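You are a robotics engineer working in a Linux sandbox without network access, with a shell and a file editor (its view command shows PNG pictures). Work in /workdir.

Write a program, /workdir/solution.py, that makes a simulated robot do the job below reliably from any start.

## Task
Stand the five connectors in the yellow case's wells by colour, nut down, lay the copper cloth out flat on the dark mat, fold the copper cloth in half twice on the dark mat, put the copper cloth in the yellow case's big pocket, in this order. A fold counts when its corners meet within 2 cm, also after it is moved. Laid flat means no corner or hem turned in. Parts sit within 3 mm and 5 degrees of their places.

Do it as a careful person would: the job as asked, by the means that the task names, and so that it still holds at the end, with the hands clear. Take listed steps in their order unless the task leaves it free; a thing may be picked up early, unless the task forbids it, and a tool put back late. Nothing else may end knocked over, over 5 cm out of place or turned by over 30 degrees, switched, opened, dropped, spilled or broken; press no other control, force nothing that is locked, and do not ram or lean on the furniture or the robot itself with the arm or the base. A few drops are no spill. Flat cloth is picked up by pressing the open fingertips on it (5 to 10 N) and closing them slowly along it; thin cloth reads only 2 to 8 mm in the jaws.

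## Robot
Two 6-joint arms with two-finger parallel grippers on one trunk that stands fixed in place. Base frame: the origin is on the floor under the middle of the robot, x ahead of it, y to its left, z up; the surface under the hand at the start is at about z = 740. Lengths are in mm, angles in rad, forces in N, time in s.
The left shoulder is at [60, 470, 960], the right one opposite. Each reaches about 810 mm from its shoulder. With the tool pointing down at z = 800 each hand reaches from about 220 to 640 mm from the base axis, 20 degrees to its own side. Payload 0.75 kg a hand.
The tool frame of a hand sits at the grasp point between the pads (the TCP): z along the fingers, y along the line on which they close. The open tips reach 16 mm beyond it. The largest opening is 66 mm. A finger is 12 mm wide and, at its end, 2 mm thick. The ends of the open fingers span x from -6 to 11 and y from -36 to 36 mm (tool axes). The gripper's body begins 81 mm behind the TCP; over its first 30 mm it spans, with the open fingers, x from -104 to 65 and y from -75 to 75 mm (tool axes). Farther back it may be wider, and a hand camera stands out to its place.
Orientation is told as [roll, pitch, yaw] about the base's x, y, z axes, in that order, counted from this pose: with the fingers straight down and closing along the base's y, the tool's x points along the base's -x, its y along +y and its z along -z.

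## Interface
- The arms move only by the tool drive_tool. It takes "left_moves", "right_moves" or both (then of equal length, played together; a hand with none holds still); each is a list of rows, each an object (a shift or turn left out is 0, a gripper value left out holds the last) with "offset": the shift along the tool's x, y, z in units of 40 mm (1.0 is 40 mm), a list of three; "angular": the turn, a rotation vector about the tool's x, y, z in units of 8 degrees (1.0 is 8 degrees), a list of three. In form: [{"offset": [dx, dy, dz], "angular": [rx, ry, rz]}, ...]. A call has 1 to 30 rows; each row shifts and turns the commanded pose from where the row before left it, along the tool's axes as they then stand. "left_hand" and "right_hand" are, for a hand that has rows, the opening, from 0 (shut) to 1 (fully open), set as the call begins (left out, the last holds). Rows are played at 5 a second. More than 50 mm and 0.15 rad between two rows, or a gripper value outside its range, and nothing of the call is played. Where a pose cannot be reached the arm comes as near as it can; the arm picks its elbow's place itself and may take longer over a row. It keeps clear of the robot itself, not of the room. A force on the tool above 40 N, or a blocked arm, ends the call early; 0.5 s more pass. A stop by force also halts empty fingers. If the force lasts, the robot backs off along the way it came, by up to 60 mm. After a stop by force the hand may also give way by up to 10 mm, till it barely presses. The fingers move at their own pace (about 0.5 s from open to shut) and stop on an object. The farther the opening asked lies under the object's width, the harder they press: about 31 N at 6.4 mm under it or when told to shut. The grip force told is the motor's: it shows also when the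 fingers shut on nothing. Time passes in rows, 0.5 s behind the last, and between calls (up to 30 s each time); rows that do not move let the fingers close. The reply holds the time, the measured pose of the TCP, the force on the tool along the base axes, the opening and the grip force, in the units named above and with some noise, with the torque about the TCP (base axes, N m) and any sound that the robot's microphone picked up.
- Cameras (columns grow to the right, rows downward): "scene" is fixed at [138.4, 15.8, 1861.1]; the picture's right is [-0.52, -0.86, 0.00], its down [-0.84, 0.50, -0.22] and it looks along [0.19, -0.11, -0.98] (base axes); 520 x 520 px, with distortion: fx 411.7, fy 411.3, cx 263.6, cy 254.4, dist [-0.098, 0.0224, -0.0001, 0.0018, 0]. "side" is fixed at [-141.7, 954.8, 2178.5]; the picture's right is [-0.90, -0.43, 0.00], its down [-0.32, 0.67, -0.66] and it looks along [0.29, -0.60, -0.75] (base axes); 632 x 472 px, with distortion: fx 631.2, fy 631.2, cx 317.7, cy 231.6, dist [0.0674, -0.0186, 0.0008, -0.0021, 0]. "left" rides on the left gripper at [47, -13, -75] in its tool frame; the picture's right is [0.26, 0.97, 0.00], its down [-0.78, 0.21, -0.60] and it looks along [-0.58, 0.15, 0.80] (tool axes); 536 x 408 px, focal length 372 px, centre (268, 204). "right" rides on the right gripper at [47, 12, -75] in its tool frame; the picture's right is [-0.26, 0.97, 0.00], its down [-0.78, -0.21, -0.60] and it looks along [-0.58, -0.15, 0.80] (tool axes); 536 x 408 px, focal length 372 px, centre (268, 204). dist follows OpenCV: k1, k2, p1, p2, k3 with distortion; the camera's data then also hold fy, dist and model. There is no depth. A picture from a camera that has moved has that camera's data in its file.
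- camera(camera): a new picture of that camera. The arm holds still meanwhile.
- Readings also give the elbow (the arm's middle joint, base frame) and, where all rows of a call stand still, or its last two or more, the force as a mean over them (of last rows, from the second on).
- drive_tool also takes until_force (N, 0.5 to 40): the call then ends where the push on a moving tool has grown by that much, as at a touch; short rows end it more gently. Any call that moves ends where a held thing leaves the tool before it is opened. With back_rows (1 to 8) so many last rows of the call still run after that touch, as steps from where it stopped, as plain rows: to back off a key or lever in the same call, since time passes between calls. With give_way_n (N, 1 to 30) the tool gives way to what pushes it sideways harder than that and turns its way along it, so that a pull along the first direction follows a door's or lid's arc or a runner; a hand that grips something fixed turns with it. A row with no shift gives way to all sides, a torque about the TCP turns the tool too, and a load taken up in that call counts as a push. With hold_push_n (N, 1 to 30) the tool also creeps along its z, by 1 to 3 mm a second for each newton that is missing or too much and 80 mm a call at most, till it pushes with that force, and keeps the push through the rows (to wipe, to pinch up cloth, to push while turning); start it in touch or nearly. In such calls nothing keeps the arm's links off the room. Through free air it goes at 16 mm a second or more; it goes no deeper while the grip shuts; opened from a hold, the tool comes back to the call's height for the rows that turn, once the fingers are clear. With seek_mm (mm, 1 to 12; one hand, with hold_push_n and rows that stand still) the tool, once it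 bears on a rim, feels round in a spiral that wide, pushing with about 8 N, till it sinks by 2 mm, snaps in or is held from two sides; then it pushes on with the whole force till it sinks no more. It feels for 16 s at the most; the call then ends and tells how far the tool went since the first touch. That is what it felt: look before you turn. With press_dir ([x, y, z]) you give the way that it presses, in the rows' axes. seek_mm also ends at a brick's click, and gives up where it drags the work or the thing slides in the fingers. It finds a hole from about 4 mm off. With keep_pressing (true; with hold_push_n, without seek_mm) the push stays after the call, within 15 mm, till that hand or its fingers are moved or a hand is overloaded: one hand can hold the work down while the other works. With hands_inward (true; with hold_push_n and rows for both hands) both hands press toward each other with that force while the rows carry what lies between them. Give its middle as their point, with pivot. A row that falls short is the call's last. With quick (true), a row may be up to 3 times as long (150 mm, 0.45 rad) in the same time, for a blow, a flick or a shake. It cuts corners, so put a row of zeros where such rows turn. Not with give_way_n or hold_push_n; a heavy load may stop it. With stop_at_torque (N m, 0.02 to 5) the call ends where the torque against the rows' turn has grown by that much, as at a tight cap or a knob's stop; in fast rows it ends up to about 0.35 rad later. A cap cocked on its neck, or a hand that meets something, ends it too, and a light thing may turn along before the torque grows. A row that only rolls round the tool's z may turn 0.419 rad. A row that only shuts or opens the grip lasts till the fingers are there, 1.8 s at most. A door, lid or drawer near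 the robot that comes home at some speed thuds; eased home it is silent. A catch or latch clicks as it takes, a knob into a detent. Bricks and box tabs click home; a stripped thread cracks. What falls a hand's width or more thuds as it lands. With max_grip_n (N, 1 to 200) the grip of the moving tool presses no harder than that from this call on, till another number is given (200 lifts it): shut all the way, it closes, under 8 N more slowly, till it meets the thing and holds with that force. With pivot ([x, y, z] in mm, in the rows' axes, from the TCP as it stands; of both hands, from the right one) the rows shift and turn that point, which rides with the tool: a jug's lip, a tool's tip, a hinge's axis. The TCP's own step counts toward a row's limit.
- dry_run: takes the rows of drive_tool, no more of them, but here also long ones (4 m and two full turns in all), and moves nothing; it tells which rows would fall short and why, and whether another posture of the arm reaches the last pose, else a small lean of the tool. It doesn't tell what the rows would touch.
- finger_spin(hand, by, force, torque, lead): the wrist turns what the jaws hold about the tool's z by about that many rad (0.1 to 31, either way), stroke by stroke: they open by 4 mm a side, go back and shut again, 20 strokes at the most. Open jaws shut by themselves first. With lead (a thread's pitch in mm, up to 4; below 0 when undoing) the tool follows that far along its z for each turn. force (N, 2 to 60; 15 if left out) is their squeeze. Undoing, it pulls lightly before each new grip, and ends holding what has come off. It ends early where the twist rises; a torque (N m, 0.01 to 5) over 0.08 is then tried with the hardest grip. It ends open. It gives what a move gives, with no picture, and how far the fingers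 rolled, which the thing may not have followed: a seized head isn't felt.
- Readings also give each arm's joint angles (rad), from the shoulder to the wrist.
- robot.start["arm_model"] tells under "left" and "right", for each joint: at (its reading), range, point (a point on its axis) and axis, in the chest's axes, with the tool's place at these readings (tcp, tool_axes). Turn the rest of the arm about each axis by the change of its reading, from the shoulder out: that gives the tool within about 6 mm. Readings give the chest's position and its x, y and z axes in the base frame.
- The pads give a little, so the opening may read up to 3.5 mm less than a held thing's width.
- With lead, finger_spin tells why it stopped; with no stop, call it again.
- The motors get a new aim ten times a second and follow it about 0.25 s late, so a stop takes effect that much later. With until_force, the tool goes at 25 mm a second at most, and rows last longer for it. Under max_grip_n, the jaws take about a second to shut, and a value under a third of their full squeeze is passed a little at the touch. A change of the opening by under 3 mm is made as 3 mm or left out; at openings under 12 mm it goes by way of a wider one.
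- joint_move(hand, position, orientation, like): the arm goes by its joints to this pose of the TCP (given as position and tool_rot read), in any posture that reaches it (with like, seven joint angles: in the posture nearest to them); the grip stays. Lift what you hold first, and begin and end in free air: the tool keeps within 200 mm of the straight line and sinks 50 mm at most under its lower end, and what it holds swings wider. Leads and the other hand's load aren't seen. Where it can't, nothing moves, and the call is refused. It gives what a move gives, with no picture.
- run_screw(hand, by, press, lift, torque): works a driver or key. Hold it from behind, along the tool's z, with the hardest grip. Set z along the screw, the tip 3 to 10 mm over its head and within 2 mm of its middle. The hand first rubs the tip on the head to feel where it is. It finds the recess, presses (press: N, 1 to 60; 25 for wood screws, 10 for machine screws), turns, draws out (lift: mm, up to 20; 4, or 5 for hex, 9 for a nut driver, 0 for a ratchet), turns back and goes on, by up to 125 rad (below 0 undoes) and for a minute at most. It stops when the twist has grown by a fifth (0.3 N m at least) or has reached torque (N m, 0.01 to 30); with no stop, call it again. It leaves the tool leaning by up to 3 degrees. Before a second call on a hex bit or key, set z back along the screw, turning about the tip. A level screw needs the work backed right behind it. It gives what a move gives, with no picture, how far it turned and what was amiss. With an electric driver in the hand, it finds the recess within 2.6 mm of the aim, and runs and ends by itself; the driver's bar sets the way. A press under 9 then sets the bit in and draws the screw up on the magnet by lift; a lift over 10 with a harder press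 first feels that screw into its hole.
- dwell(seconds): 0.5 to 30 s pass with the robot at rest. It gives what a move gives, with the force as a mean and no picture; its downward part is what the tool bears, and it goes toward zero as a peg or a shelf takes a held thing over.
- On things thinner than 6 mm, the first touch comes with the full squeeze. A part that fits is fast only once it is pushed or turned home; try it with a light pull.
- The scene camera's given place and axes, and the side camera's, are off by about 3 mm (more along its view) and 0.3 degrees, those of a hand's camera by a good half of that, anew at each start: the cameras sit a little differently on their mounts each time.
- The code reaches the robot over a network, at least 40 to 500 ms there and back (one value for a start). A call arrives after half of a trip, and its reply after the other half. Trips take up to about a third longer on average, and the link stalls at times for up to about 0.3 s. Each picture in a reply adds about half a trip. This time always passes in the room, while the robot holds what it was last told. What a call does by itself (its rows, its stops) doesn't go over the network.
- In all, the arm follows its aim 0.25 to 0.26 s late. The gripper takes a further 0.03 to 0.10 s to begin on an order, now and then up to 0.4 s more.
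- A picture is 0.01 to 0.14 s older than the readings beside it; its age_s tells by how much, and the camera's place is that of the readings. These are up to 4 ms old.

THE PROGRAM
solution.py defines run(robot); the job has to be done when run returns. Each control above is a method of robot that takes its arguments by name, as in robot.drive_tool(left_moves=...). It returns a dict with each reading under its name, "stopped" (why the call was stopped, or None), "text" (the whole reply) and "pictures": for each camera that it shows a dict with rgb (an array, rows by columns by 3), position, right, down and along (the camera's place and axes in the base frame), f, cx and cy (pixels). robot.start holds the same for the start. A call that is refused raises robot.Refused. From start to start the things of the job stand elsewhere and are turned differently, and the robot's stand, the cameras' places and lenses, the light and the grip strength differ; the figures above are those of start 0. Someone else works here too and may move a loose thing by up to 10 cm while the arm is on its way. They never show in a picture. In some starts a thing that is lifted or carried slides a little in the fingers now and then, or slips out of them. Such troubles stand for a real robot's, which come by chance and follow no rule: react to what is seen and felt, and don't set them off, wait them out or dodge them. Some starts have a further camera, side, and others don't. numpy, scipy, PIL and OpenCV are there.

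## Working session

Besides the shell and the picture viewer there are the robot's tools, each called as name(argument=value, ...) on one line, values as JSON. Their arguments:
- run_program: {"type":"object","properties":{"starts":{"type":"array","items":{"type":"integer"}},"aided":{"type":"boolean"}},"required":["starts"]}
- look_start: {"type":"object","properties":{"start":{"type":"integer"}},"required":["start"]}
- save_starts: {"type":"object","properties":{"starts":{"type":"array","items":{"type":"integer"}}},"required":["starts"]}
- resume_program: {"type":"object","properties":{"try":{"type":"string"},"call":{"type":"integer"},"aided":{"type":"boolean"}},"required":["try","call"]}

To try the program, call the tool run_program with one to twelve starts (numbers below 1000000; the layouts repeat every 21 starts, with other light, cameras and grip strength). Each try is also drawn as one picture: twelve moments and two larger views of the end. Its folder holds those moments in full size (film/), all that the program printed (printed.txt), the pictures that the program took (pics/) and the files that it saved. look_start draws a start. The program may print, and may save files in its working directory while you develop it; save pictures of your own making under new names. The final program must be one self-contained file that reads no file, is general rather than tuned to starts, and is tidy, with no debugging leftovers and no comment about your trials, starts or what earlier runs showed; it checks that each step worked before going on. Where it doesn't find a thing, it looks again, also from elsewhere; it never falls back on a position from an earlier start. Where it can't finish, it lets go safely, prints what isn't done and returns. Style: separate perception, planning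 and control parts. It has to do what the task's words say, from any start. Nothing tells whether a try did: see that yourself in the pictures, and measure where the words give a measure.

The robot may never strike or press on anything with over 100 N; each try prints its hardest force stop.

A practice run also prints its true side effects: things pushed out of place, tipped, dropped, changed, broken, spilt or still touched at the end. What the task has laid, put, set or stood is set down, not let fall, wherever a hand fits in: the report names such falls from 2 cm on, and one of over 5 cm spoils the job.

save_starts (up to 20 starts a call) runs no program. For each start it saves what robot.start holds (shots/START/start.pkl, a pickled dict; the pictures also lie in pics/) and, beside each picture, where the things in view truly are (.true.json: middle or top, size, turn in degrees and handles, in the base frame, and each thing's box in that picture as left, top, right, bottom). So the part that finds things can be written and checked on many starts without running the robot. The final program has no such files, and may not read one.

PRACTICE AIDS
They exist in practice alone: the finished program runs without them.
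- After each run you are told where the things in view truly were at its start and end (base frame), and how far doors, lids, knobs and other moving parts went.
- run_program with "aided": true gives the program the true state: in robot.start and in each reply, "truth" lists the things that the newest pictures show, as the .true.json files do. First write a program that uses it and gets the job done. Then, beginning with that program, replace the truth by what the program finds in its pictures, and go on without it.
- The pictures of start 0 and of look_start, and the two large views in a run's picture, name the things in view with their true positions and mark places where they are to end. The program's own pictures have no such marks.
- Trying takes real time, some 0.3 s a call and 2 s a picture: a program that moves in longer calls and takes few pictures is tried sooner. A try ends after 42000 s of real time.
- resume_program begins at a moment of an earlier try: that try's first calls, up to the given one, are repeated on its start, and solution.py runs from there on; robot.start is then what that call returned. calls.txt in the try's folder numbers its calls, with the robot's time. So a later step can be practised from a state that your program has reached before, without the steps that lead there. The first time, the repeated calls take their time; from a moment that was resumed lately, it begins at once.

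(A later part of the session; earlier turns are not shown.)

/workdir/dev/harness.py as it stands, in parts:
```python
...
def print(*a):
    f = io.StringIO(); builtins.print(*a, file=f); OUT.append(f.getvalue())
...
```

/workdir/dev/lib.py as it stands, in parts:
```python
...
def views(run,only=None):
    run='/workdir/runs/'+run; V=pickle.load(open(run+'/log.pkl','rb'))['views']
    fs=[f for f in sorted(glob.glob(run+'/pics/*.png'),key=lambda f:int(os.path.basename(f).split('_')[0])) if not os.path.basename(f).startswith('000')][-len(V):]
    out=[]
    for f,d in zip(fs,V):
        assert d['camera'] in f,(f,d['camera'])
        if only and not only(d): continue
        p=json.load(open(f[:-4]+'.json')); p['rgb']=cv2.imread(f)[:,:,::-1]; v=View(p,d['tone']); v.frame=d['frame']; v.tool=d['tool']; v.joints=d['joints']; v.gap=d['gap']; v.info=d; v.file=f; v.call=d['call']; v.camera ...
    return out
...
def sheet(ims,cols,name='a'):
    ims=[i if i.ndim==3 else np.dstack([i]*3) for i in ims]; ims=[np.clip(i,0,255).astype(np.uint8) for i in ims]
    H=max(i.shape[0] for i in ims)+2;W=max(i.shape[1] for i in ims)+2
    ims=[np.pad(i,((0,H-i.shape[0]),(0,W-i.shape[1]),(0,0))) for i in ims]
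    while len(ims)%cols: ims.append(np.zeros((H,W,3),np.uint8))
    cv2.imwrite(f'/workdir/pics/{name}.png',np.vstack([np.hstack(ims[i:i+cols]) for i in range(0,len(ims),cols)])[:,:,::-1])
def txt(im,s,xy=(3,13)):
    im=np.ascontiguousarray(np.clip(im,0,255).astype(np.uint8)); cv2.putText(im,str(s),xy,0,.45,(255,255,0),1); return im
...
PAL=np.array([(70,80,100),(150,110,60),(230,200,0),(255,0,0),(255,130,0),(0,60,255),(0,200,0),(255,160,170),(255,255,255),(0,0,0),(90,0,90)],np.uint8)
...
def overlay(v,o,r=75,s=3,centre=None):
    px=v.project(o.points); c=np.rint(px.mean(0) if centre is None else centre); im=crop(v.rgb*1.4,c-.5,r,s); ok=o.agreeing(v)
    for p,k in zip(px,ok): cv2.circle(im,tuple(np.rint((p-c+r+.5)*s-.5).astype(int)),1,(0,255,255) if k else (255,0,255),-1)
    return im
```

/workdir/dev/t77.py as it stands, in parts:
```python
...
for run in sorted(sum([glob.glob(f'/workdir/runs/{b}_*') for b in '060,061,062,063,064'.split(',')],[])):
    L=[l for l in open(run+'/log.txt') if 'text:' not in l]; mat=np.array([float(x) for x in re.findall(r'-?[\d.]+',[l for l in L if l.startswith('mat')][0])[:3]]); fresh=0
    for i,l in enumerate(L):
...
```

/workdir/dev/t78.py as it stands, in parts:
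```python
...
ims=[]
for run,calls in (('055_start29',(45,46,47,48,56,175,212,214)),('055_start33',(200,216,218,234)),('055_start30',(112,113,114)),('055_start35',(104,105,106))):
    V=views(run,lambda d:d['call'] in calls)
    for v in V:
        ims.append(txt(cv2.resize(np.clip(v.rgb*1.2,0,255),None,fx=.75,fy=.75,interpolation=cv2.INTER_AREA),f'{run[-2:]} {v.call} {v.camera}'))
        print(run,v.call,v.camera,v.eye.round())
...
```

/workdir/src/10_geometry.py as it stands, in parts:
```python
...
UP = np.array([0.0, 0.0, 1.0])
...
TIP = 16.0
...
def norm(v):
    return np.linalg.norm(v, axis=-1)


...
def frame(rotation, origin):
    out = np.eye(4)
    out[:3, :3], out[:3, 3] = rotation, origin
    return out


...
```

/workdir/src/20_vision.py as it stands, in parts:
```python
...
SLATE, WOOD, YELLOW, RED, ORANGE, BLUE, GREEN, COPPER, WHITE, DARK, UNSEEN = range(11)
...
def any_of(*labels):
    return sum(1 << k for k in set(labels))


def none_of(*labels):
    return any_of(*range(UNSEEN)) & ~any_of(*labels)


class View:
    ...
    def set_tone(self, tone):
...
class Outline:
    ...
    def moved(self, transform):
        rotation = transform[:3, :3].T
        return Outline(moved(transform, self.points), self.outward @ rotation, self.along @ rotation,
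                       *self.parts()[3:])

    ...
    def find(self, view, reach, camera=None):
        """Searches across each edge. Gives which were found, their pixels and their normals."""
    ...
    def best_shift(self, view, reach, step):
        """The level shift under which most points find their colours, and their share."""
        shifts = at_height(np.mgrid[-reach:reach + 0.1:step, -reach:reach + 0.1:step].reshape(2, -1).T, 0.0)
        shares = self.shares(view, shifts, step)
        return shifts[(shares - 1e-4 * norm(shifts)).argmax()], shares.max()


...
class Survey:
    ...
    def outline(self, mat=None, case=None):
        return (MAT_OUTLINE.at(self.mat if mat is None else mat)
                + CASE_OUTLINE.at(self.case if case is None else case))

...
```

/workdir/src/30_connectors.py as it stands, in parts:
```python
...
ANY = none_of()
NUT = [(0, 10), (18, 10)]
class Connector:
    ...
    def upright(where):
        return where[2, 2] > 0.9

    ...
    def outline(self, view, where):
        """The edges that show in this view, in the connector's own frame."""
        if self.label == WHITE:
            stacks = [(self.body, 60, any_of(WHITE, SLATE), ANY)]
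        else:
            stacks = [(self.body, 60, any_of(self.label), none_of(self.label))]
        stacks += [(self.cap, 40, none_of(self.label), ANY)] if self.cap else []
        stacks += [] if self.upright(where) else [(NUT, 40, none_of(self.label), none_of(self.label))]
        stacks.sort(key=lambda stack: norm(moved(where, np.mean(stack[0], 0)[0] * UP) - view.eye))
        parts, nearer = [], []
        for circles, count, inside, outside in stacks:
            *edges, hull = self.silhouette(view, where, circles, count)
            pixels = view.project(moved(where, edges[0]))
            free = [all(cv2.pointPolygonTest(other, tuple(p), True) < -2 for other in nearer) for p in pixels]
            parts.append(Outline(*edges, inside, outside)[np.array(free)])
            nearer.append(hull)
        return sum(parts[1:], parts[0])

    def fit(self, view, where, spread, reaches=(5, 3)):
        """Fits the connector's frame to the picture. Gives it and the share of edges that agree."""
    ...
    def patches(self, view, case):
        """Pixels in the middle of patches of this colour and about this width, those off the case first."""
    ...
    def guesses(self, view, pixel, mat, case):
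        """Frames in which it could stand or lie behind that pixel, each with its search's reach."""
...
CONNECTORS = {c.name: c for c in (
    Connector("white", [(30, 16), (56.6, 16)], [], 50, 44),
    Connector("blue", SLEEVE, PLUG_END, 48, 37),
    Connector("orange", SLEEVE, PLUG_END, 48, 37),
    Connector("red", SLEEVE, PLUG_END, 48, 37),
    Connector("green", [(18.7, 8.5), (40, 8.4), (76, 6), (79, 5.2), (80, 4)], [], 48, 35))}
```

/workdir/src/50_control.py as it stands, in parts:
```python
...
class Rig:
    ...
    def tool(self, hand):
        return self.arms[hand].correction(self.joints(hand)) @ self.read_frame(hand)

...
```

View /workdir/pics/a.png

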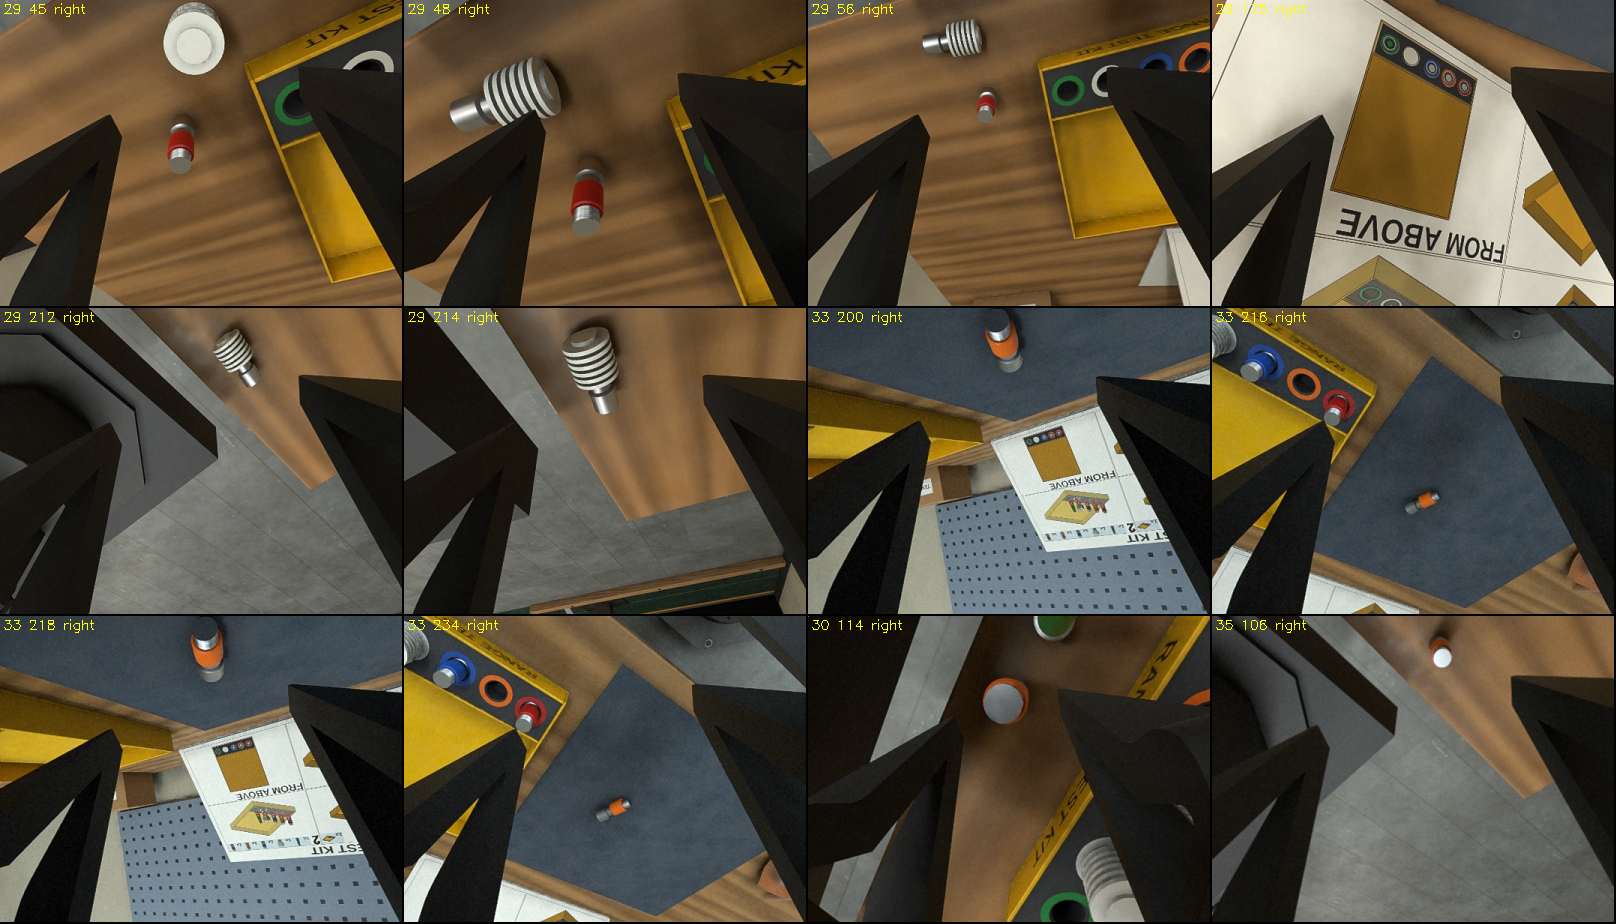

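```bash
cd /workdir; sed -n 44,50p runs/055_start29/calls.txt | cut -c1-400; cd dev; cat > t79.py <<'E'
from lib import *
import time
ims=[]
def js(run):
    C=pickle.load(open('/workdir/runs/'+run+'/log.pkl','rb'))['check']; k=sorted(C)[1]; return pickle.loads(C[k])
for run,calls,name,mat,case in (('055_start29',(45,48,56,212,214),'white',(433.8,-30.2,0),(439.2,-375.1,0)),('055_start33',(200,216,218),'orange',(482.4,-31.1,0),(487.8,-376.2,0)),('055_start30',(114,),'orange',None,None),('055_start35',(106,),'white',None,None)):
    if mat is None:
        l=open('/workdir/runs/'+run+'/log.txt').readline().replace('[',' ').replace(']',' ').split(); mat=[float(a) for a in l[1:4]]; case=[float(a) for a in l[5:8]]
    mat,case=np.array(mat),np.array(case)
    for v in views(run,lambda d:d['call'] in calls):
        C=CONNECTORS[name]; t=time.time(); f=C.find(v,mat,case)
        print(run,v.call,'tool',moved(v.tool,TIP*UP).round(),'patches',C.patches(v,case).tolist(),f and (f[0][:3,3].round(),f[0][:3,2].round(2),round(f[1],2)),round(time.time()-t,1))
        ims.append(txt(cv2.resize(PAL[v.labels],None,fx=.75,fy=.75,interpolation=cv2.INTER_NEAREST),f'{run[-2:]} {v.call}'))
sheet(ims,4)
E
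python3 t79.py; sed -n 1,140p ../src/20_vision.py
```

```text
44 95.9 s drive_tool
45 96.1 s camera
46 98.2 s drive_tool
47 99.4 s drive_tool
48 99.6 s camera
49 101.6 s drive_tool
50 103.1 s drive_tool
055_start29 45 tool [ 258. -505.  859.] patches [[258, 57], [16, 357], [131, 397]] (array([ 252., -507.,  740.]), array([ 0., -0.,  1.]), np.float64(0.97)) 0.6
055_start29 48 tool [ 252. -507.  809.] patches [[139, 124], [15, 392]] None 0.7
055_start29 56 tool [ 234. -502.  968.] patches [[465, 365], [205, 51]] None 0.5
055_start29 212 tool [ 249. -512.  968.] patches [[310, 61], [293, 142], [204, 56], [249, 100], [224, 75], [278, 128], [265, 115], [360, 299]] None 2.2
055_start29 214 tool [ 262. -531.  859.] patches [[206, 192], [97, 34], [250, 80]] None 1.1
055_start33 200 tool [374. -84. 831.] patches [[263, 55], [5, 216], [23, 209]] None 0.7
055_start33 216 tool [ 255. -275.  966.] patches [[284, 255], [135, 117], [140, 99], [104, 92], [120, 84]] (array([ 484., -125.,  750.]), array([-0.95,  0.3 ,  0.05]), np.float64(0.72)) 1.7
055_start33 218 tool [374. -95. 825.] patches [[282, 56], [33, 204], [10, 211], [19, 213]] None 1.3
055_start30 114 tool [ 234. -370.  809.] patches [[290, 121], [527, 107]] None 0.4
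055_start35 106 tool [ 247. -562.  968.] patches [[201, 54], [229, 81], [261, 133], [307, 56]] None 1.6


# ======================================================================================
# Perception: pictures, colours and the landmarks (mat and case)
# ======================================================================================

SLATE, WOOD, YELLOW, RED, ORANGE, BLUE, GREEN, COPPER, WHITE, DARK, UNSEEN = range(11)
SLATE_CHROMA = (-0.10, -0.10)
# What the labels look like, as log(red / green) and log(green / blue).
SAMPLES = [(SLATE, SLATE_CHROMA), (WOOD, (0.27, 0.42)), (COPPER, (0.50, 0.48)),
           (YELLOW, (0.24, 1.25)), (YELLOW, (0.22, 1.9)), (RED, (1.30, 0.05)), (RED, (1.35, 0.6)),
           (ORANGE, (0.78, 0.95)), (ORANGE, (0.8, 1.4)), (ORANGE, (0.85, 2.0)),
           (BLUE, (-0.70, -0.70)), (BLUE, (-0.35, -0.62)), (GREEN, (-0.95, 0.55)), (GREEN, (-0.6, 1.0))]
LEAST_CONTRAST = 0.15
COLOUR = {"green": GREEN, "white": WHITE, "blue": BLUE, "orange": ORANGE, "red": RED}


def any_of(*labels):
    return sum(1 << k for k in set(labels))


def none_of(*labels):
    return any_of(*range(UNSEEN)) & ~any_of(*labels)


class View:
    """A picture with its camera. tone is the colour cast and the mat's brightness in it."""

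    def __init__(self, picture, tone=None):
        self.rgb = picture["rgb"].astype(np.float32)
        self.logs = np.log(cv2.GaussianBlur(self.rgb, (0, 0), 0.7) + 4)
        self.focal = np.array([picture["f"], picture.get("fy", picture["f"])])
        self.centre = np.array([picture["cx"], picture["cy"]]) - 0.5
        self.lens = np.array(picture.get("dist", np.zeros(5)), float)
        axes = np.array([picture["right"], picture["down"], picture["along"]]).T
        self.read_frame = frame(Rotation.from_matrix(axes).as_matrix(), picture["position"])
        self.frame = self.read_frame
        self.joints = self.tool = None
        self.set_tone((0.0, 0.0, 65.0) if tone is None else tone)

    def set_tone(self, tone):
        self.tone = tone
        logs = self.logs
        self.chroma = logs[..., :2] - logs[..., 1:] - np.float32(tone[:2])
        self.light = (np.exp(logs.max(-1)) - 4) / np.float32(tone[2])
        a, b = self.chroma[..., 0], self.chroma[..., 1]
        nearest = np.argmin([(a - p) ** 2 + (b - q) ** 2 for _, (p, q) in SAMPLES], 0)
        labels = np.array([label for label, _ in SAMPLES], np.uint8)[nearest]
        labels[(labels == SLATE) & (self.light > 1.6)] = WHITE
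        labels[self.light < np.where(np.isin(labels, (RED, BLUE, GREEN)), 0.35, 0.56)] = DARK
        self.labels = labels

    @property
    def eye(self):
        return self.frame[:3, 3]

    def project(self, points, camera=None):
        camera = self.frame if camera is None else camera
        local = (np.asarray(points, float) - camera[:3, 3]) @ camera[:3, :3]
        flat = np.clip(local[..., :2] / np.maximum(local[..., 2:], 1e-3), -3, 3)
        if self.lens.any():
            k1, k2, p1, p2, k3 = self.lens
            x, y = flat[..., 0], flat[..., 1]
            r = np.minimum(x * x + y * y, 1.2)
            gain = 1 + r * (k1 + r * (k2 + r * k3))
            flat = np.stack([x * gain + 2 * p1 * x * y + p2 * (r + 2 * x * x),
                             y * gain + 2 * p2 * x * y + p1 * (r + 2 * y * y)], -1)
        return flat * self.focal + self.centre

    def rays(self, pixels):
        flat = (np.asarray(pixels, float) - self.centre) / self.focal
        if self.lens.any() and flat.size:
            flat = cv2.undistortPoints(flat.reshape(-1, 1, 2), np.eye(3), self.lens).reshape(flat.shape)
        return at_height(flat, 1.0) @ self.frame[:3, :3].T

    def on_plane(self, pixels, z):
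        rays = self.rays(pixels)
        return self.eye + rays * ((z - self.eye[2]) / np.minimum(rays[..., 2:], -1e-3))

    def pick(self, image, pixels, outside):
        """Values of an image of this view at the nearest pixels."""
        rows, columns = image.shape[:2]
        x, y = np.rint(pixels[..., 0]).astype(int), np.rint(pixels[..., 1]).astype(int)
        values = image[np.clip(y, 0, rows - 1), np.clip(x, 0, columns - 1)]
        values[(x < 0) | (x >= columns) | (y < 0) | (y >= rows)] = outside
        return values

    def shows(self, pixels, label_sets):
        return (label_sets >> self.pick(self.labels, pixels, UNSEEN).astype(int)) & 1 > 0

    def contrast(self, pixels, others):
        return norm(self.pick(self.logs, pixels, 0) - self.pick(self.logs, others, 0))

    def sample(self, image, pixels):
        return cv2.remap(image, pixels.astype(np.float32), None, cv2.INTER_LINEAR,
                         borderMode=cv2.BORDER_REPLICATE)

    def tone_on(self, mat):
        """Colour cast and brightness as the mat shows them; None if too little of it shows."""
        grid = np.mgrid[-170:171:10, -170:171:10].reshape(2, -1).T
        pixels = self.project(at_height(placed(mat, grid), MAT_Z))
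        pixels = pixels[self.shows(pixels, any_of(SLATE))]
        if len(pixels) < 150:
            return None
        cast = np.median(self.pick(self.chroma, pixels, 0), 0) - SLATE_CHROMA + self.tone[:2]
        return (*cast, np.percentile(self.pick(self.light, pixels, 0), 65) * self.tone[2])


class Outline:
    """Points on edges, with the ways outward and along, and the colours on either side."""

    def __init__(self, points, outward, along, inside, outside, rim=False):
        self.points, self.outward, self.along = points, outward, along
        self.inside, self.outside, self.rim = (np.broadcast_to(part, len(points))
                                               for part in (inside, outside, rim))

    @staticmethod
    def level(points, outward, *sides):
        return Outline(points, at_height(outward, 0.0), at_height(left_of(outward), 0.0), *sides)

    @staticmethod
    def box(half, z, count, *sides):
        along = np.linspace(0.04, 0.96, count)[:, None]
        corners = SQUARE * half
        ends = list(zip(corners, np.roll(corners, -1, 0)))
        points = np.vstack([a + along * (b - a) for a, b in ends])
        outward = np.repeat([-left_of(unit(b - a)) for a, b in ends], count, 0)
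        return Outline.level(at_height(points, z), outward, *sides)

    @staticmethod
    def circle(middle, radius, z, count, *sides):
        outward = way(np.arange(count) * 2 * np.pi / count).T
        return Outline.level(at_height(np.array(middle) + radius * outward, z), outward, *sides)

    def parts(self):
        return self.points, self.outward, self.along, self.inside, self.outside, self.rim

    def __add__(self, other):
        return Outline(*(np.concatenate(pair) for pair in zip(self.parts(), other.parts())))
```

View /workdir/pics/a.png

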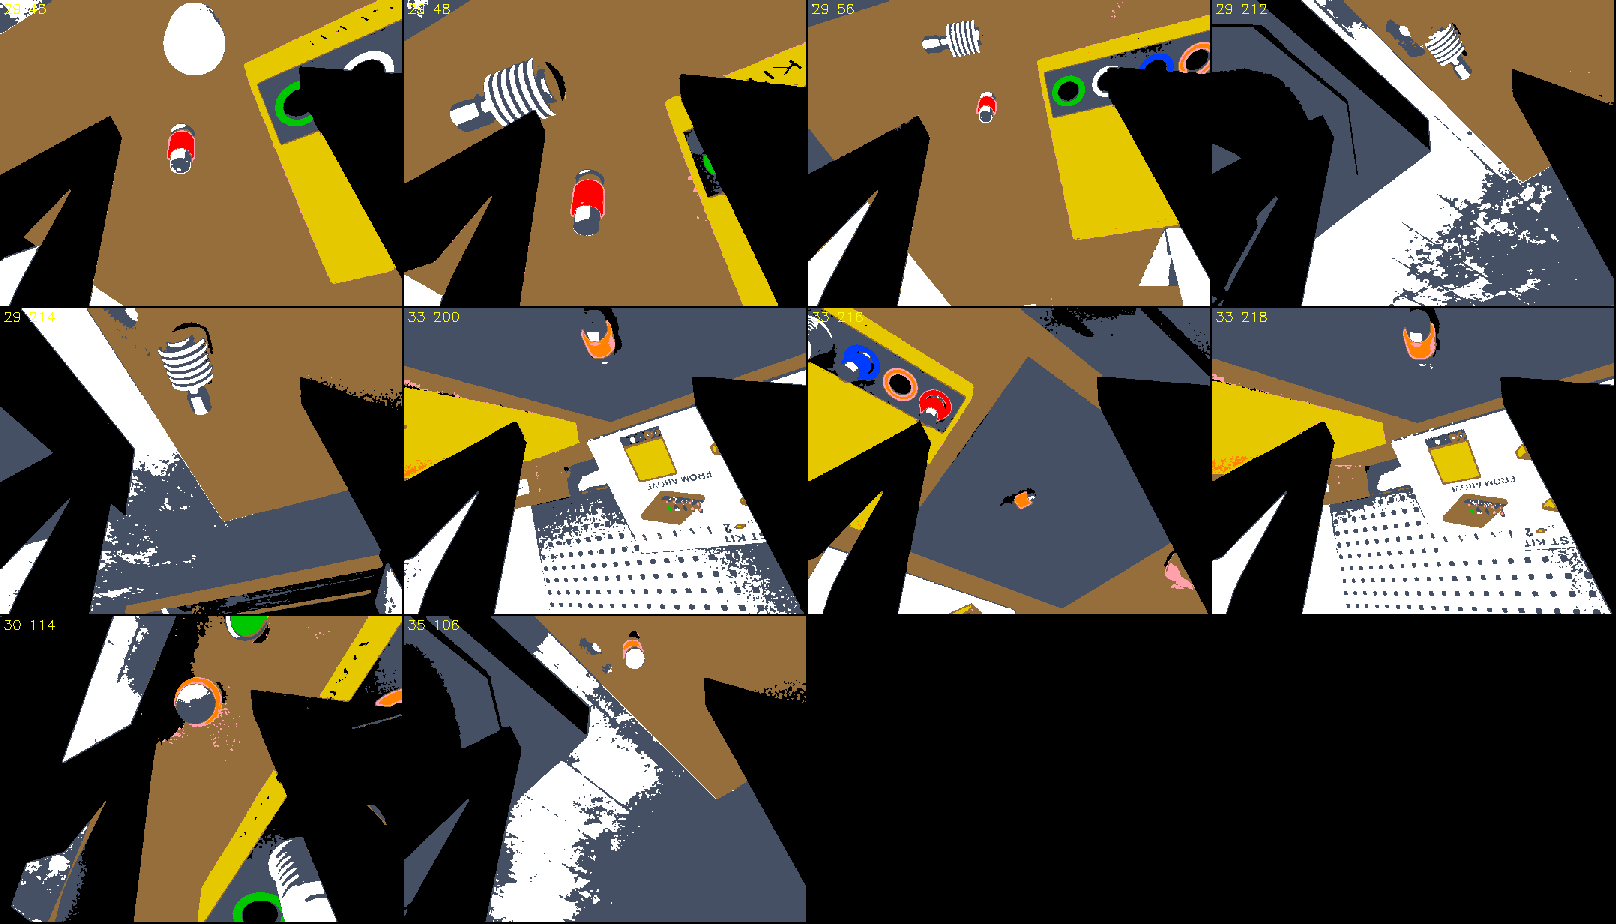

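```bash
cd /workdir; sed -n 140,235p src/20_vision.py; head -20 src/10_geometry.py; cat dev/t39.py | head -40; cat dev/t12.py | head -30
```

```text
    def __getitem__(self, which):
        return Outline(*(part[which] for part in self.parts()))

    def moved(self, transform):
        rotation = transform[:3, :3].T
        return Outline(moved(transform, self.points), self.outward @ rotation, self.along @ rotation,
                       *self.parts()[3:])

    def at(self, place):
        return self.moved(twist(np.r_[0, 0, place[2], place[:2], 0]))

    def usable(self, view):
        """False where a rim's own wall shows behind it, or a point lies behind the camera."""
        to_eye = view.eye - self.points
        facing = (to_eye * self.outward).sum(1) > -5
        return ~(self.rim & facing) & (to_eye @ view.frame[:3, 2] < -20)

    def in_view(self, view, camera=None):
        """Pixels of the points, and the outward normals in the picture."""
        pixels = view.project(self.points, camera)
        along = view.project(self.points + self.along, camera) - pixels
        outward = view.project(self.points + self.outward, camera) - pixels
        normals = left_of(unit(along))
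        return pixels, normals * np.sign((normals * outward).sum(1))[:, None]

    def find(self, view, reach, camera=None):
        """Searches across each edge. Gives which were found, their pixels and their normals."""
        pixels, normals = self.in_view(view, camera)
        steps = np.arange(-reach - 3, reach + 3.01, 0.5)
        line = pixels[:, None] + steps[None, :, None] * normals[:, None]
        colours = view.sample(view.rgb, line)
        slope = np.pad(norm(colours[:, 2:] - colours[:, :-2]), ((0, 0), (1, 1)))
        fits = np.pad(view.shows(line, self.inside[:, None])[:, :-10]
                      & view.shows(line, self.outside[:, None])[:, 10:], ((0, 0), (5, 5)))
        nearest = steps[np.where(fits, np.abs(steps), np.inf).argmin(1)]
        peak = np.where(fits & (np.abs(steps - nearest[:, None]) < 4), slope, -1).argmax(1)
        window = np.clip(peak, 3, len(steps) - 4)[:, None] + np.arange(-3, 4)
        weights = np.take_along_axis(slope, window, 1)
        weights = np.maximum(weights - 0.3 * weights[:, 3:4], 0) + 1e-9
        shift = (weights * steps[window]).sum(1) / weights.sum(1)
        pixels = pixels + shift[:, None] * normals
        sharp = view.contrast(pixels - 2 * normals, pixels + 2 * normals) > LEAST_CONTRAST
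        return fits.any(1) & sharp & self.usable(view), pixels, normals

    def agreeing(self, view):
        """Which of the points lie on an edge with their colours."""
        found, pixels, _ = self.find(view, 3)
        return found & (norm(pixels - view.project(self.points)) < 1.6)

    def shares(self, view, shifts, width):
        """For each shift, the share of points that then have their colours width mm to either side."""
        inner, outer = (view.project(self.points + side * self.outward + shifts[:, None])
                        for side in (-width, width))
        fits = view.shows(inner, self.inside) & view.shows(outer, self.outside)
        return (fits & (view.contrast(inner, outer) > 1.5 * LEAST_CONTRAST) & self.usable(view)).mean(1)

    def best_shift(self, view, reach, step):
        """The level shift under which most points find their colours, and their share."""
        shifts = at_height(np.mgrid[-reach:reach + 0.1:step, -reach:reach + 0.1:step].reshape(2, -1).T, 0.0)
        shares = self.shares(view, shifts, step)
        return shifts[(shares - 1e-4 * norm(shifts)).argmax()], shares.max()


def case_outline():
    outline = Outline.box(CASE_HALF, CASE_RIM_Z, 30, any_of(YELLOW), any_of(WOOD, SLATE), True)
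    for name, middle in WELLS.items():
        ring, foam = any_of(COLOUR[name]), any_of(SLATE, DARK)
        outline += Outline.circle(middle, RING_OUTER, RING_Z, 20, ring, foam)
        outline += Outline.circle(middle, RING_INNER, RING_Z, 12, foam, ring)
    return outline


MAT_OUTLINE = Outline.box(MAT_HALF, MAT_Z, 40, any_of(SLATE), any_of(WOOD))
CASE_OUTLINE = case_outline()


def fit_outline(view, model, start, spread, reaches):
    """Fits x so that model(x) = (outline, camera frame) lies on the picture's edges.

    Gives x and the matches (which points, their pixels, their normals), or None.
    """
    x = np.array(start, float)
    for reach in reaches:
        outline, camera = model(x)
        found, pixels, normals = outline.find(view, reach, camera)
        if found.sum() < 15:
            return None
        slack = reach / 5

        def misses(y):
            outline, camera = model(y)
            off = view.project(outline.points[found], camera) - pixels[found]
            off = (off * normals[found]).sum(1) / slack
            return np.r_[0.5 * np.sign(off) * np.sqrt(np.log1p(off ** 2)), (y - start) / spread]

"""Packs a range test kit: five connectors into their wells, then the copper cloth,
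spread out and folded twice on the mat, into the big pocket.

Parts: geometry, perception, planning, control, and the job that ties them together.
Lengths are in mm, angles in rad. A pose is [x, y, z, yaw, lean_x, lean_y]: the place of
the TCP, the heading of the hand, and the way and angle by which the fingers lean.
"""
import itertools

import cv2
import numpy as np
from scipy import ndimage
from scipy.optimize import least_squares
from scipy.spatial.transform import Rotation

# ======================================================================================
# Geometry
# ======================================================================================

HANDS = ("left", "right")
from lib import *
FULL={'white':'white finned load','blue':'blue attenuator','orange':'orange attenuator','red':'red attenuator','green':'green stub aerial'}
ims=[]
for s,c,k in eval(sys.argv[1]):
    run='011_start%d'%s
    st=state(run,38); t=truth(s%21); case=st['job']['case']; mat=st['job']['mat']; off=case[:2]-t['yellow case']['centre'][:2]
    v=views(run,lambda d:d['call']==c)[0]; th=[x for x in v.info['truth'] if x['name']==FULL[k]][0]; C=CONNECTORS[k]
    p=np.r_[th['centre'][:2]+off,th['centre'][2]]; px=v.project(p); P=C.patches(v); r=C.find(v,mat,case)
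    w=frame(np.eye(3),np.r_[p[:2],740]); o=C.outline(v,w).moved(w)
    print(s,c,k,p.round(),'px',px.round(),'patch',norm(P-px).round(),'sh %.2f'%o.best_shift(v,3,1.5)[1],C.filled(v,w),'%.2f'%C.fit(v,w,C.STANDING)[1],r and r[1])
    ims+=[txt(overlay(v,o,50,2,px),'%d %d %s'%(s,c,k)),crop(PAL[v.labels],np.rint(px)-.5,50,2)]
sheet(ims,8)
from lib import *
for run in sys.argv[1:]:
    V=views(run,lambda d:d['camera']=='right' and d['call']>39); held=None; out=[]
    for v in V:
        if v.gap>32 or v.gap<5: 
            if out: print(run[4:],k,' '.join(out)); out=[]
            held=None; prev=v; continue
        if held is None:
            st=state(run,v.call); k='white' if v.gap>25 else None
            px=v.project(moved(v.tool,np.array([[9,0,z] for z in (8,10,12,14.)]))); k=k or {RED:'red',ORANGE:'orange',BLUE:'blue',GREEN:'green'}.get(int(np.median(v.pick(v.labels,px,0))))
            if not k: continue
            C=CONNECTORS[k]; r=C.find(prev,st['job']['mat'],st['job']['case'])
            if not r: continue
            held=np.linalg.inv(v.tool)@frame(turn(v.info['poses']['right'][3]*UP),r[0][:3,3]); held[1,3]=0; out.append('%s>'%np.round(held[:3,3],1)); continue
        held=C.held(v,held); out.append('(%.1f %.1f %.1f|%.0f %.0f)'%(*held[:3,3],*held[:2,2]/DEG)); out=out[:4]
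```

```bash
cd /workdir; python3 - <<'E'
p='src/20_vision.py'; s=open(p).read()
s=s.replace('''        self.rgb = picture["rgb"].astype(np.float32)
        self.logs = np.log(cv2.GaussianBlur(self.rgb, (0, 0), 0.7) + 4)
        self.focal''','''        self.rgb = picture["rgb"].astype(np.float32)
        self.focal''')
s=s.replace('''        self.tone = tone
        logs = self.logs
''','''        self.tone = tone
        self.logs = logs = np.log(cv2.GaussianBlur(self.rgb, (0, 0), 0.7) + 4)
''')
s=s.replace('''    @property
    def eye(self):''','''    def without_grooves(self, width):
        """This view with dark lines up to that many pixels wide filled in."""
        view = copy.copy(self)
        view.rgb = cv2.morphologyEx(self.rgb, cv2.MORPH_CLOSE, cv2.getStructuringElement(cv2.MORPH_ELLIPSE, (width,) * 2))
        view.set_tone(self.tone)
        return view

    @property
    def eye(self):''')
open(p,'w').write(s)
p='src/10_geometry.py'; s=open(p).read()
s=s.replace('import itertools\n','import copy\nimport itertools\n'); open(p,'w').write(s)
E
cd dev; cat > t80.py <<'E'
from lib import *
ims=[]; C=CONNECTORS['white']
mat,case=np.array((433.8,-30.2,0)),np.array((439.2,-375.1,0))
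for W in (9,13):
  for v in views('055_start29',lambda d:d['call'] in (45,48,56,212,214)):
    u=v.without_grooves(W); f=C.find(u,mat,case)
    print(W,v.call,C.patches(u,case).tolist(),f and (f[0][:3,3].round(),f[0][:3,2].round(2),round(f[1],2)))
    if f: ims.append(overlay(u,C.outline(u,f[0]).moved(f[0]),90,2))
    else:
        best=None
        px=C.patches(u,case); px=px[np.argmin(norm(px-{45:(258,57),48:(139,124),56:(205,51),212:(310,61),214:(250,80)}[v.call]))]
        for w,reach in C.guesses(u,px,mat,case):
            sh,share=C.outline(u,w).moved(w).best_shift(u,reach,1.5)
            if best is None or share>best[0]: best=share,frame(np.eye(3),sh)@w
        g=C.fit(u,best[1],C.LYING); print('   best',best[0],g[1]); ims.append(overlay(u,C.outline(u,g[0]).moved(g[0]),90,2))
sheet(ims,5)
E
python3 t80.py
```

```text
9 45 [[258, 57], [16, 357], [131, 397]] (array([ 252., -507.,  740.]), array([-0., -0.,  1.]), np.float64(0.93))
9 48 [[139, 125], [15, 392]] (array([ 246., -600.,  752.]), array([0.08, 0.99, 0.07]), np.float64(0.59))
9 56 [[465, 365], [206, 50]] (array([ 243., -600.,  760.]), array([ 0.14,  0.99, -0.09]), np.float64(0.64))
9 212 [[426, 262], [379, 300], [361, 299], [311, 60], [386, 278], [399, 265], [295, 144], [207, 59]] None
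   best 0.57 0.38
9 214 [[206, 194], [251, 79], [97, 34]] None
   best 0.5 0.29
13 45 [[258, 57], [16, 357], [131, 397]] (array([ 252., -507.,  740.]), array([-0., -0.,  1.]), np.float64(0.9))
13 48 [[139, 125], [15, 392]] None
   best 0.5 0.23333333333333334
13 56 [[205, 51]] None
   best 0.62 0.55
13 212 [[312, 61], [295, 144], [207, 59], [234, 85], [283, 132], [249, 100], [264, 114], [453, 257]] None
   best 0.6 0.38333333333333336
13 214 [[207, 199], [251, 75], [195, 321], [193, 309], [97, 34]] (array([ 244., -599.,  753.]), array([0.11, 0.99, 0.05]), np.float64(0.58))
```

View /workdir/pics/a.png

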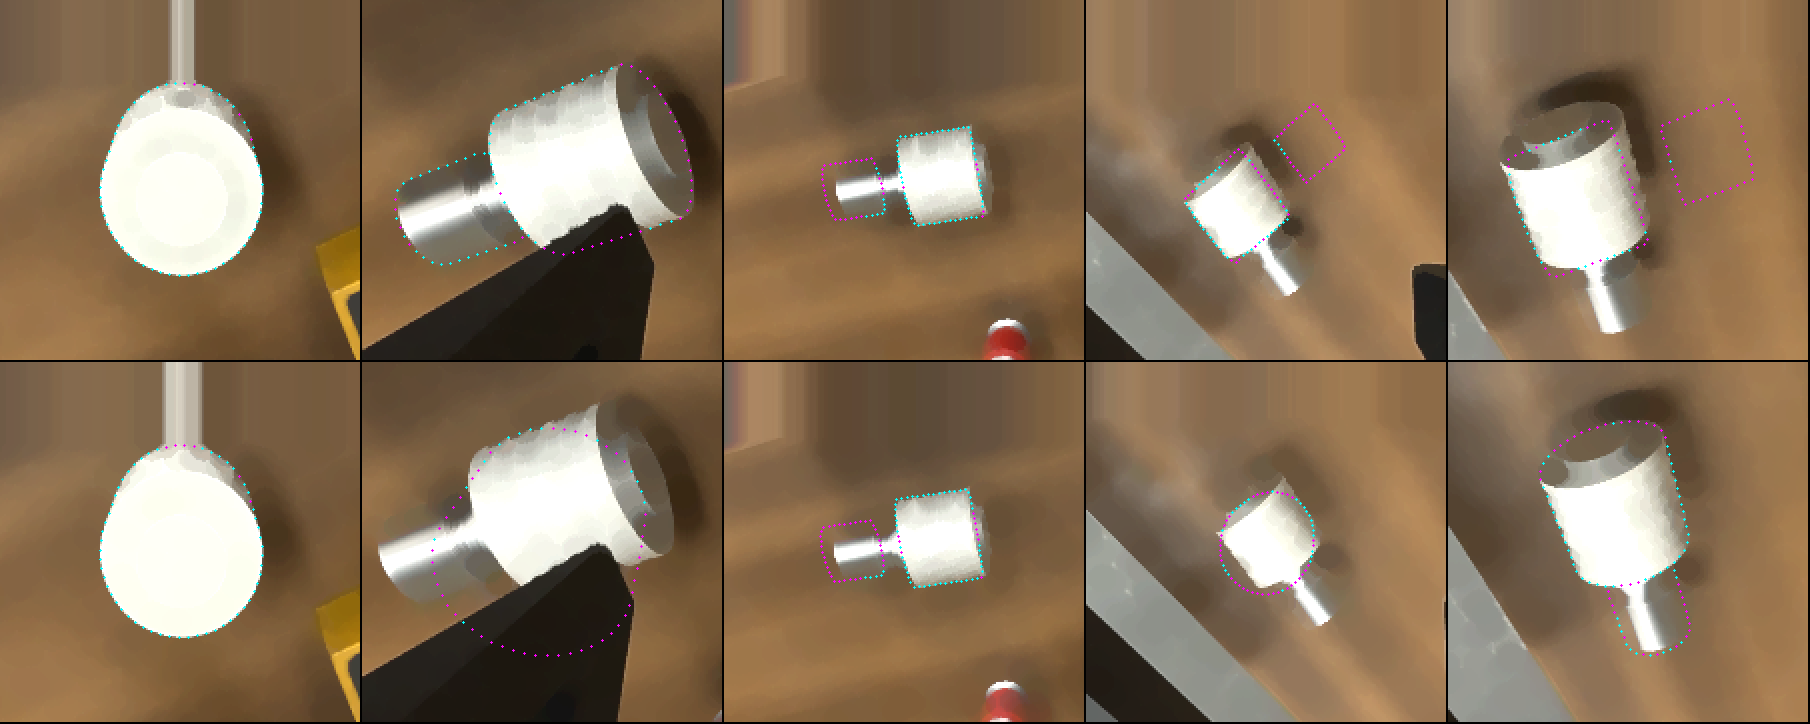

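```bash
cd /workdir; python3 - <<'E'
p='src/20_vision.py'; s=open(p).read()
a=s.index('    def without_grooves'); b=s.index('    @property\n    def eye')
s=s[:a]+'''    def without_grooves(self, width):
        """This view with the grooves in white things filled in, up to that many pixels wide."""
        disc = cv2.getStructuringElement(cv2.MORPH_ELLIPSE, (width, width))
        white = cv2.morphologyEx((self.labels == WHITE).astype(np.uint8), cv2.MORPH_CLOSE, disc)
        view = copy.copy(self)
        view.rgb = np.where(white[..., None], cv2.morphologyEx(self.rgb, cv2.MORPH_CLOSE, disc), self.rgb)
        view.set_tone(self.tone)
        return view

'''+s[b:]
open(p,'w').write(s)
p='src/30_connectors.py'; s=open(p).read()
old=s[s.index('        if self.label == WHITE:\n            stacks = [(self.body'):s.index('        stacks.sort(')]
new='''        white, other = self.label == WHITE, none_of(self.label)
        if white:
            stacks = [(self.body, 60, any_of(WHITE, SLATE), ANY if self.upright(where) else other)]
        else:
            stacks = [(self.body, 60, any_of(self.label), other)]
        stacks += [(self.cap, 40, other, ANY)] if self.cap else []
        stacks += [] if self.upright(where) else [(NUT, 40, ANY if white else other, other)]
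'''
s=s.replace(old,new); open(p,'w').write(s)
E
cd dev; python3 t80.py
```

```text
9 45 [[258, 57], [16, 357], [131, 397]] (array([ 252., -507.,  740.]), array([ 0., -0.,  1.]), np.float64(0.92))
9 48 [[140, 124], [15, 392]] (array([ 246., -600.,  752.]), array([0.07, 0.99, 0.08]), np.float64(0.59))
9 56 [[465, 365], [205, 50]] (array([ 245., -600.,  755.]), array([0.09, 1.  , 0.01]), np.float64(0.64))
9 212 [[309, 60], [361, 298], [293, 142], [204, 56], [374, 299], [249, 100], [224, 75], [278, 128]] None
   best 0.6333333333333333 0.4166666666666667
9 214 [[206, 192], [97, 34], [250, 80]] (array([ 245., -599.,  752.]), array([0.1 , 0.99, 0.09]), np.float64(0.6))
13 45 [[258, 57], [16, 357], [131, 397]] (array([ 252., -507.,  740.]), array([ 0., -0.,  1.]), np.float64(0.88))
13 48 [[139, 125], [15, 392]] (array([ 246., -600.,  752.]), array([0.07, 0.99, 0.08]), np.float64(0.6))
13 56 [[205, 51]] (array([ 245., -600.,  755.]), array([0.09, 1.  , 0.01]), np.float64(0.6))
13 212 [[367, 292], [428, 259], [311, 62], [295, 144], [207, 59], [249, 100], [224, 75], [278, 128]] None
   best 0.6333333333333333 0.38333333333333336
13 214 [[206, 192], [97, 34], [248, 73], [195, 320]] None
   best 0.5168539325842697 0.4157303370786517
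```

View /workdir/pics/a.png

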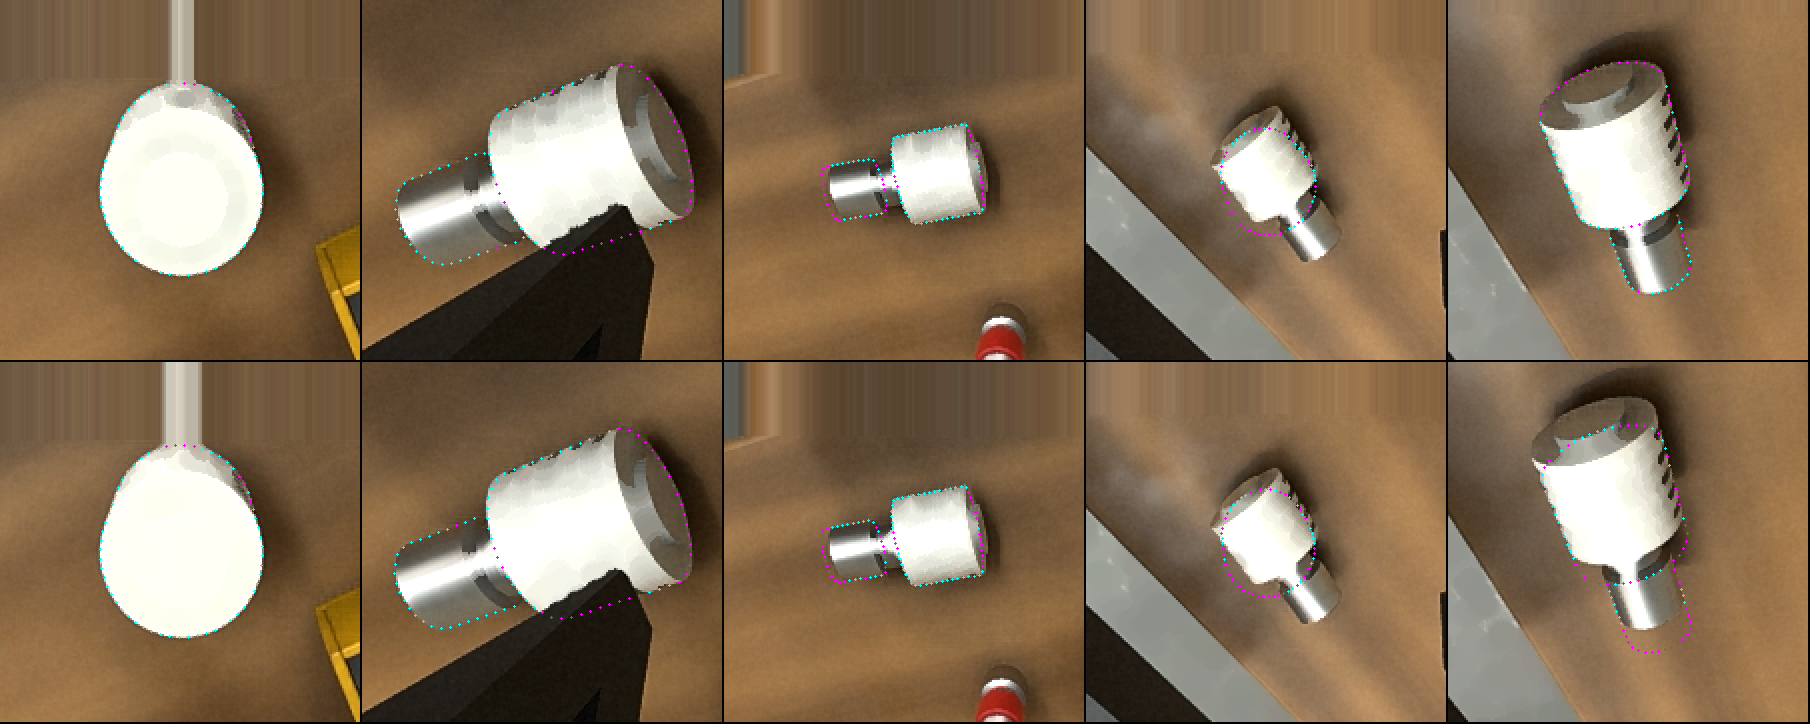

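```bash
cd /workdir; python3 - <<'E'
p='src/30_connectors.py'; s=open(p).read()
old=s[s.index('        white, other = self.label == WHITE'):s.index('        stacks.sort(')]
new='''        other = none_of(self.label)
        if self.label != WHITE:
            body, nut = (any_of(self.label), other), (other, other)
        elif self.upright(where):
            body = nut = (any_of(WHITE, SLATE), ANY)
        else:
            body = nut = (ANY, other)
        stacks = [(self.body, 60, *body)]
        stacks += [(self.cap, 40, other, ANY)] if self.cap else []
        stacks += [] if self.upright(where) else [(NUT, 40, *nut)]
'''
s=s.replace(old,new); open(p,'w').write(s)
E
cd dev; sed -i 's/for W in (9,13)/for W in (7,9)/' t80.py; python3 t80.py; nproc; cat > t81.py <<'E'
from lib import *
from multiprocessing import Pool
C=CONNECTORS['white']
def one(run):
    l=open('/workdir/runs/'+run+'/log.txt').readline().replace('[',' ').replace(']',' ').split(); mat=np.array([float(a) for a in l[1:4]]); case=np.array([float(a) for a in l[5:8]])
    out=[]
    for v in views(run,lambda d:d['camera']=='right' and 39<d['call']<260 and d['gap']>40):
        if moved(v.tool,0*UP)[1]>-150 and v.tool[2,3]<900: continue
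        t=[x for x in v.info['truth'] or [] if x['name'].startswith('white fin')]
        r=[]
        for u in (v,v.without_grooves(9)):
            f=C.find(u,mat,case)
            r.append('-' if not f else '%s%.2f@%s'%('U' if C.upright(f[0]) else 'L',f[1],'%.0f'%norm(moved(f[0],28.5*UP)[:2]-t[0]['centre'][:2]) if t else f[0][:2,3].round()))
        if r!=['-','-']: out.append('%d:%s|%s'%(v.call,*r))
    return run[-2:]+' '+'  '.join(out)
runs=sorted(os.path.basename(r) for r in glob.glob('/workdir/runs/055_start*'))
with Pool(8) as p:
    for s in p.map(one,runs): print(s)
E
time python3 t81.py
```

```text
7 45 [[258, 57], [16, 357], [131, 397]] (array([ 252., -507.,  740.]), array([ 0., -0.,  1.]), np.float64(0.95))
7 48 [[139, 124], [15, 392]] (array([ 246., -599.,  752.]), array([0.07, 0.99, 0.09]), np.float64(0.81))
7 56 [[465, 365], [205, 50]] (array([ 246., -599.,  753.]), array([0.08, 1.  , 0.05]), np.float64(0.66))
7 212 [[309, 60], [296, 145], [360, 299], [204, 56], [249, 100], [224, 75], [278, 128], [265, 115]] (array([ 245., -599.,  752.]), array([0.09, 0.99, 0.1 ]), np.float64(0.74))
7 214 [[206, 192], [97, 34], [250, 80]] (array([ 245., -599.,  752.]), array([0.1 , 0.99, 0.09]), np.float64(0.83))
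9 45 [[258, 57], [16, 357], [131, 397]] (array([ 252., -507.,  740.]), array([ 0., -0.,  1.]), np.float64(0.92))
9 48 [[140, 124], [15, 392]] (array([ 246., -599.,  752.]), array([0.07, 0.99, 0.09]), np.float64(0.83))
9 56 [[465, 365], [205, 50]] (array([ 246., -599.,  753.]), array([0.08, 0.99, 0.07]), np.float64(0.69))
9 212 [[309, 60], [361, 298], [293, 142], [204, 56], [374, 299], [249, 100], [224, 75], [278, 128]] (array([ 245., -599.,  751.]), array([0.09, 0.99, 0.1 ]), np.float64(0.71))
9 214 [[206, 192], [97, 34], [250, 80]] (array([ 245., -599.,  752.]), array([0.1 , 0.99, 0.08]), np.float64(0.85))
2
24 43:U0.98@5|U0.98@5  45:U1.00@5|U1.00@5  48:U0.97@5|U0.98@5
25 43:U1.00@1|U1.00@1  47:U0.92@1|U0.92@1  50:U0.93@1|U0.93@1
26 41:U0.88@3|U0.88@3  43:U0.95@4|U0.95@4  46:U1.00@4|U1.00@4
27 41:U0.88@2|U0.90@2  47:U0.63@1|U0.62@1  49:U0.90@2|U0.92@2  52:U0.92@2|U0.92@2
28 41:L0.62@20|L0.67@20  43:U0.97@6|U1.00@6  45:U0.93@6|U0.93@6  48:U0.95@6|U0.95@6
29 41:U0.78@4|U0.80@4  43:U0.93@4|U0.95@4  45:U0.97@4|U0.92@4  48:L0.83@6|L0.83@6  54:-|L0.55@7  56:L0.63@6|L0.69@6  181:-|L0.56@566  183:L0.71@5|L0.63@6  187:L0.67@6|L0.73@6  212:L0.74@6|L0.71@6  214:L0.82@5|L0.85@5  222:L0.65@5|L0.59@6  226:L0.71@6|L0.85@6  251:L0.78@5|L0.82@5
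30 43:U0.95@2|U0.98@2  45:U0.93@3|U0.93@3  48:U0.97@3|U0.97@3  107:L0.60@17|L0.56@16  181:L0.57@17|L0.58@424
31 43:U0.95@3|U0.95@3  45:U0.92@3|U0.90@3  48:U0.93@3|U0.93@3
32 41:U0.73@4|U0.77@3  43:U0.95@4|U0.95@4  45:U0.93@4|U0.97@4  48:U0.98@4|U0.98@4
33 41:U0.82@3|U0.82@3  43:U0.95@4|U0.98@4  45:U0.95@4|U0.93@4  48:U0.98@4|U0.98@4  102:L0.58@9|-  206:L0.57@9|L0.56@9  214:L0.57@455|-  224:L0.67@21|-  242:L0.61@21|L0.59@21
34 43:U0.93@4|U0.95@4  45:U0.98@5|U0.98@5  48:U0.98@5|U0.98@5
35 43:U0.98@3|U0.98@3  45:U0.95@3|U0.97@3  48:U0.90@3|U0.90@3  77:-|L0.55@373  93:-|U0.60@336
real	2m17.645s
user	4m7.954s
sys	0m8.:00s
```

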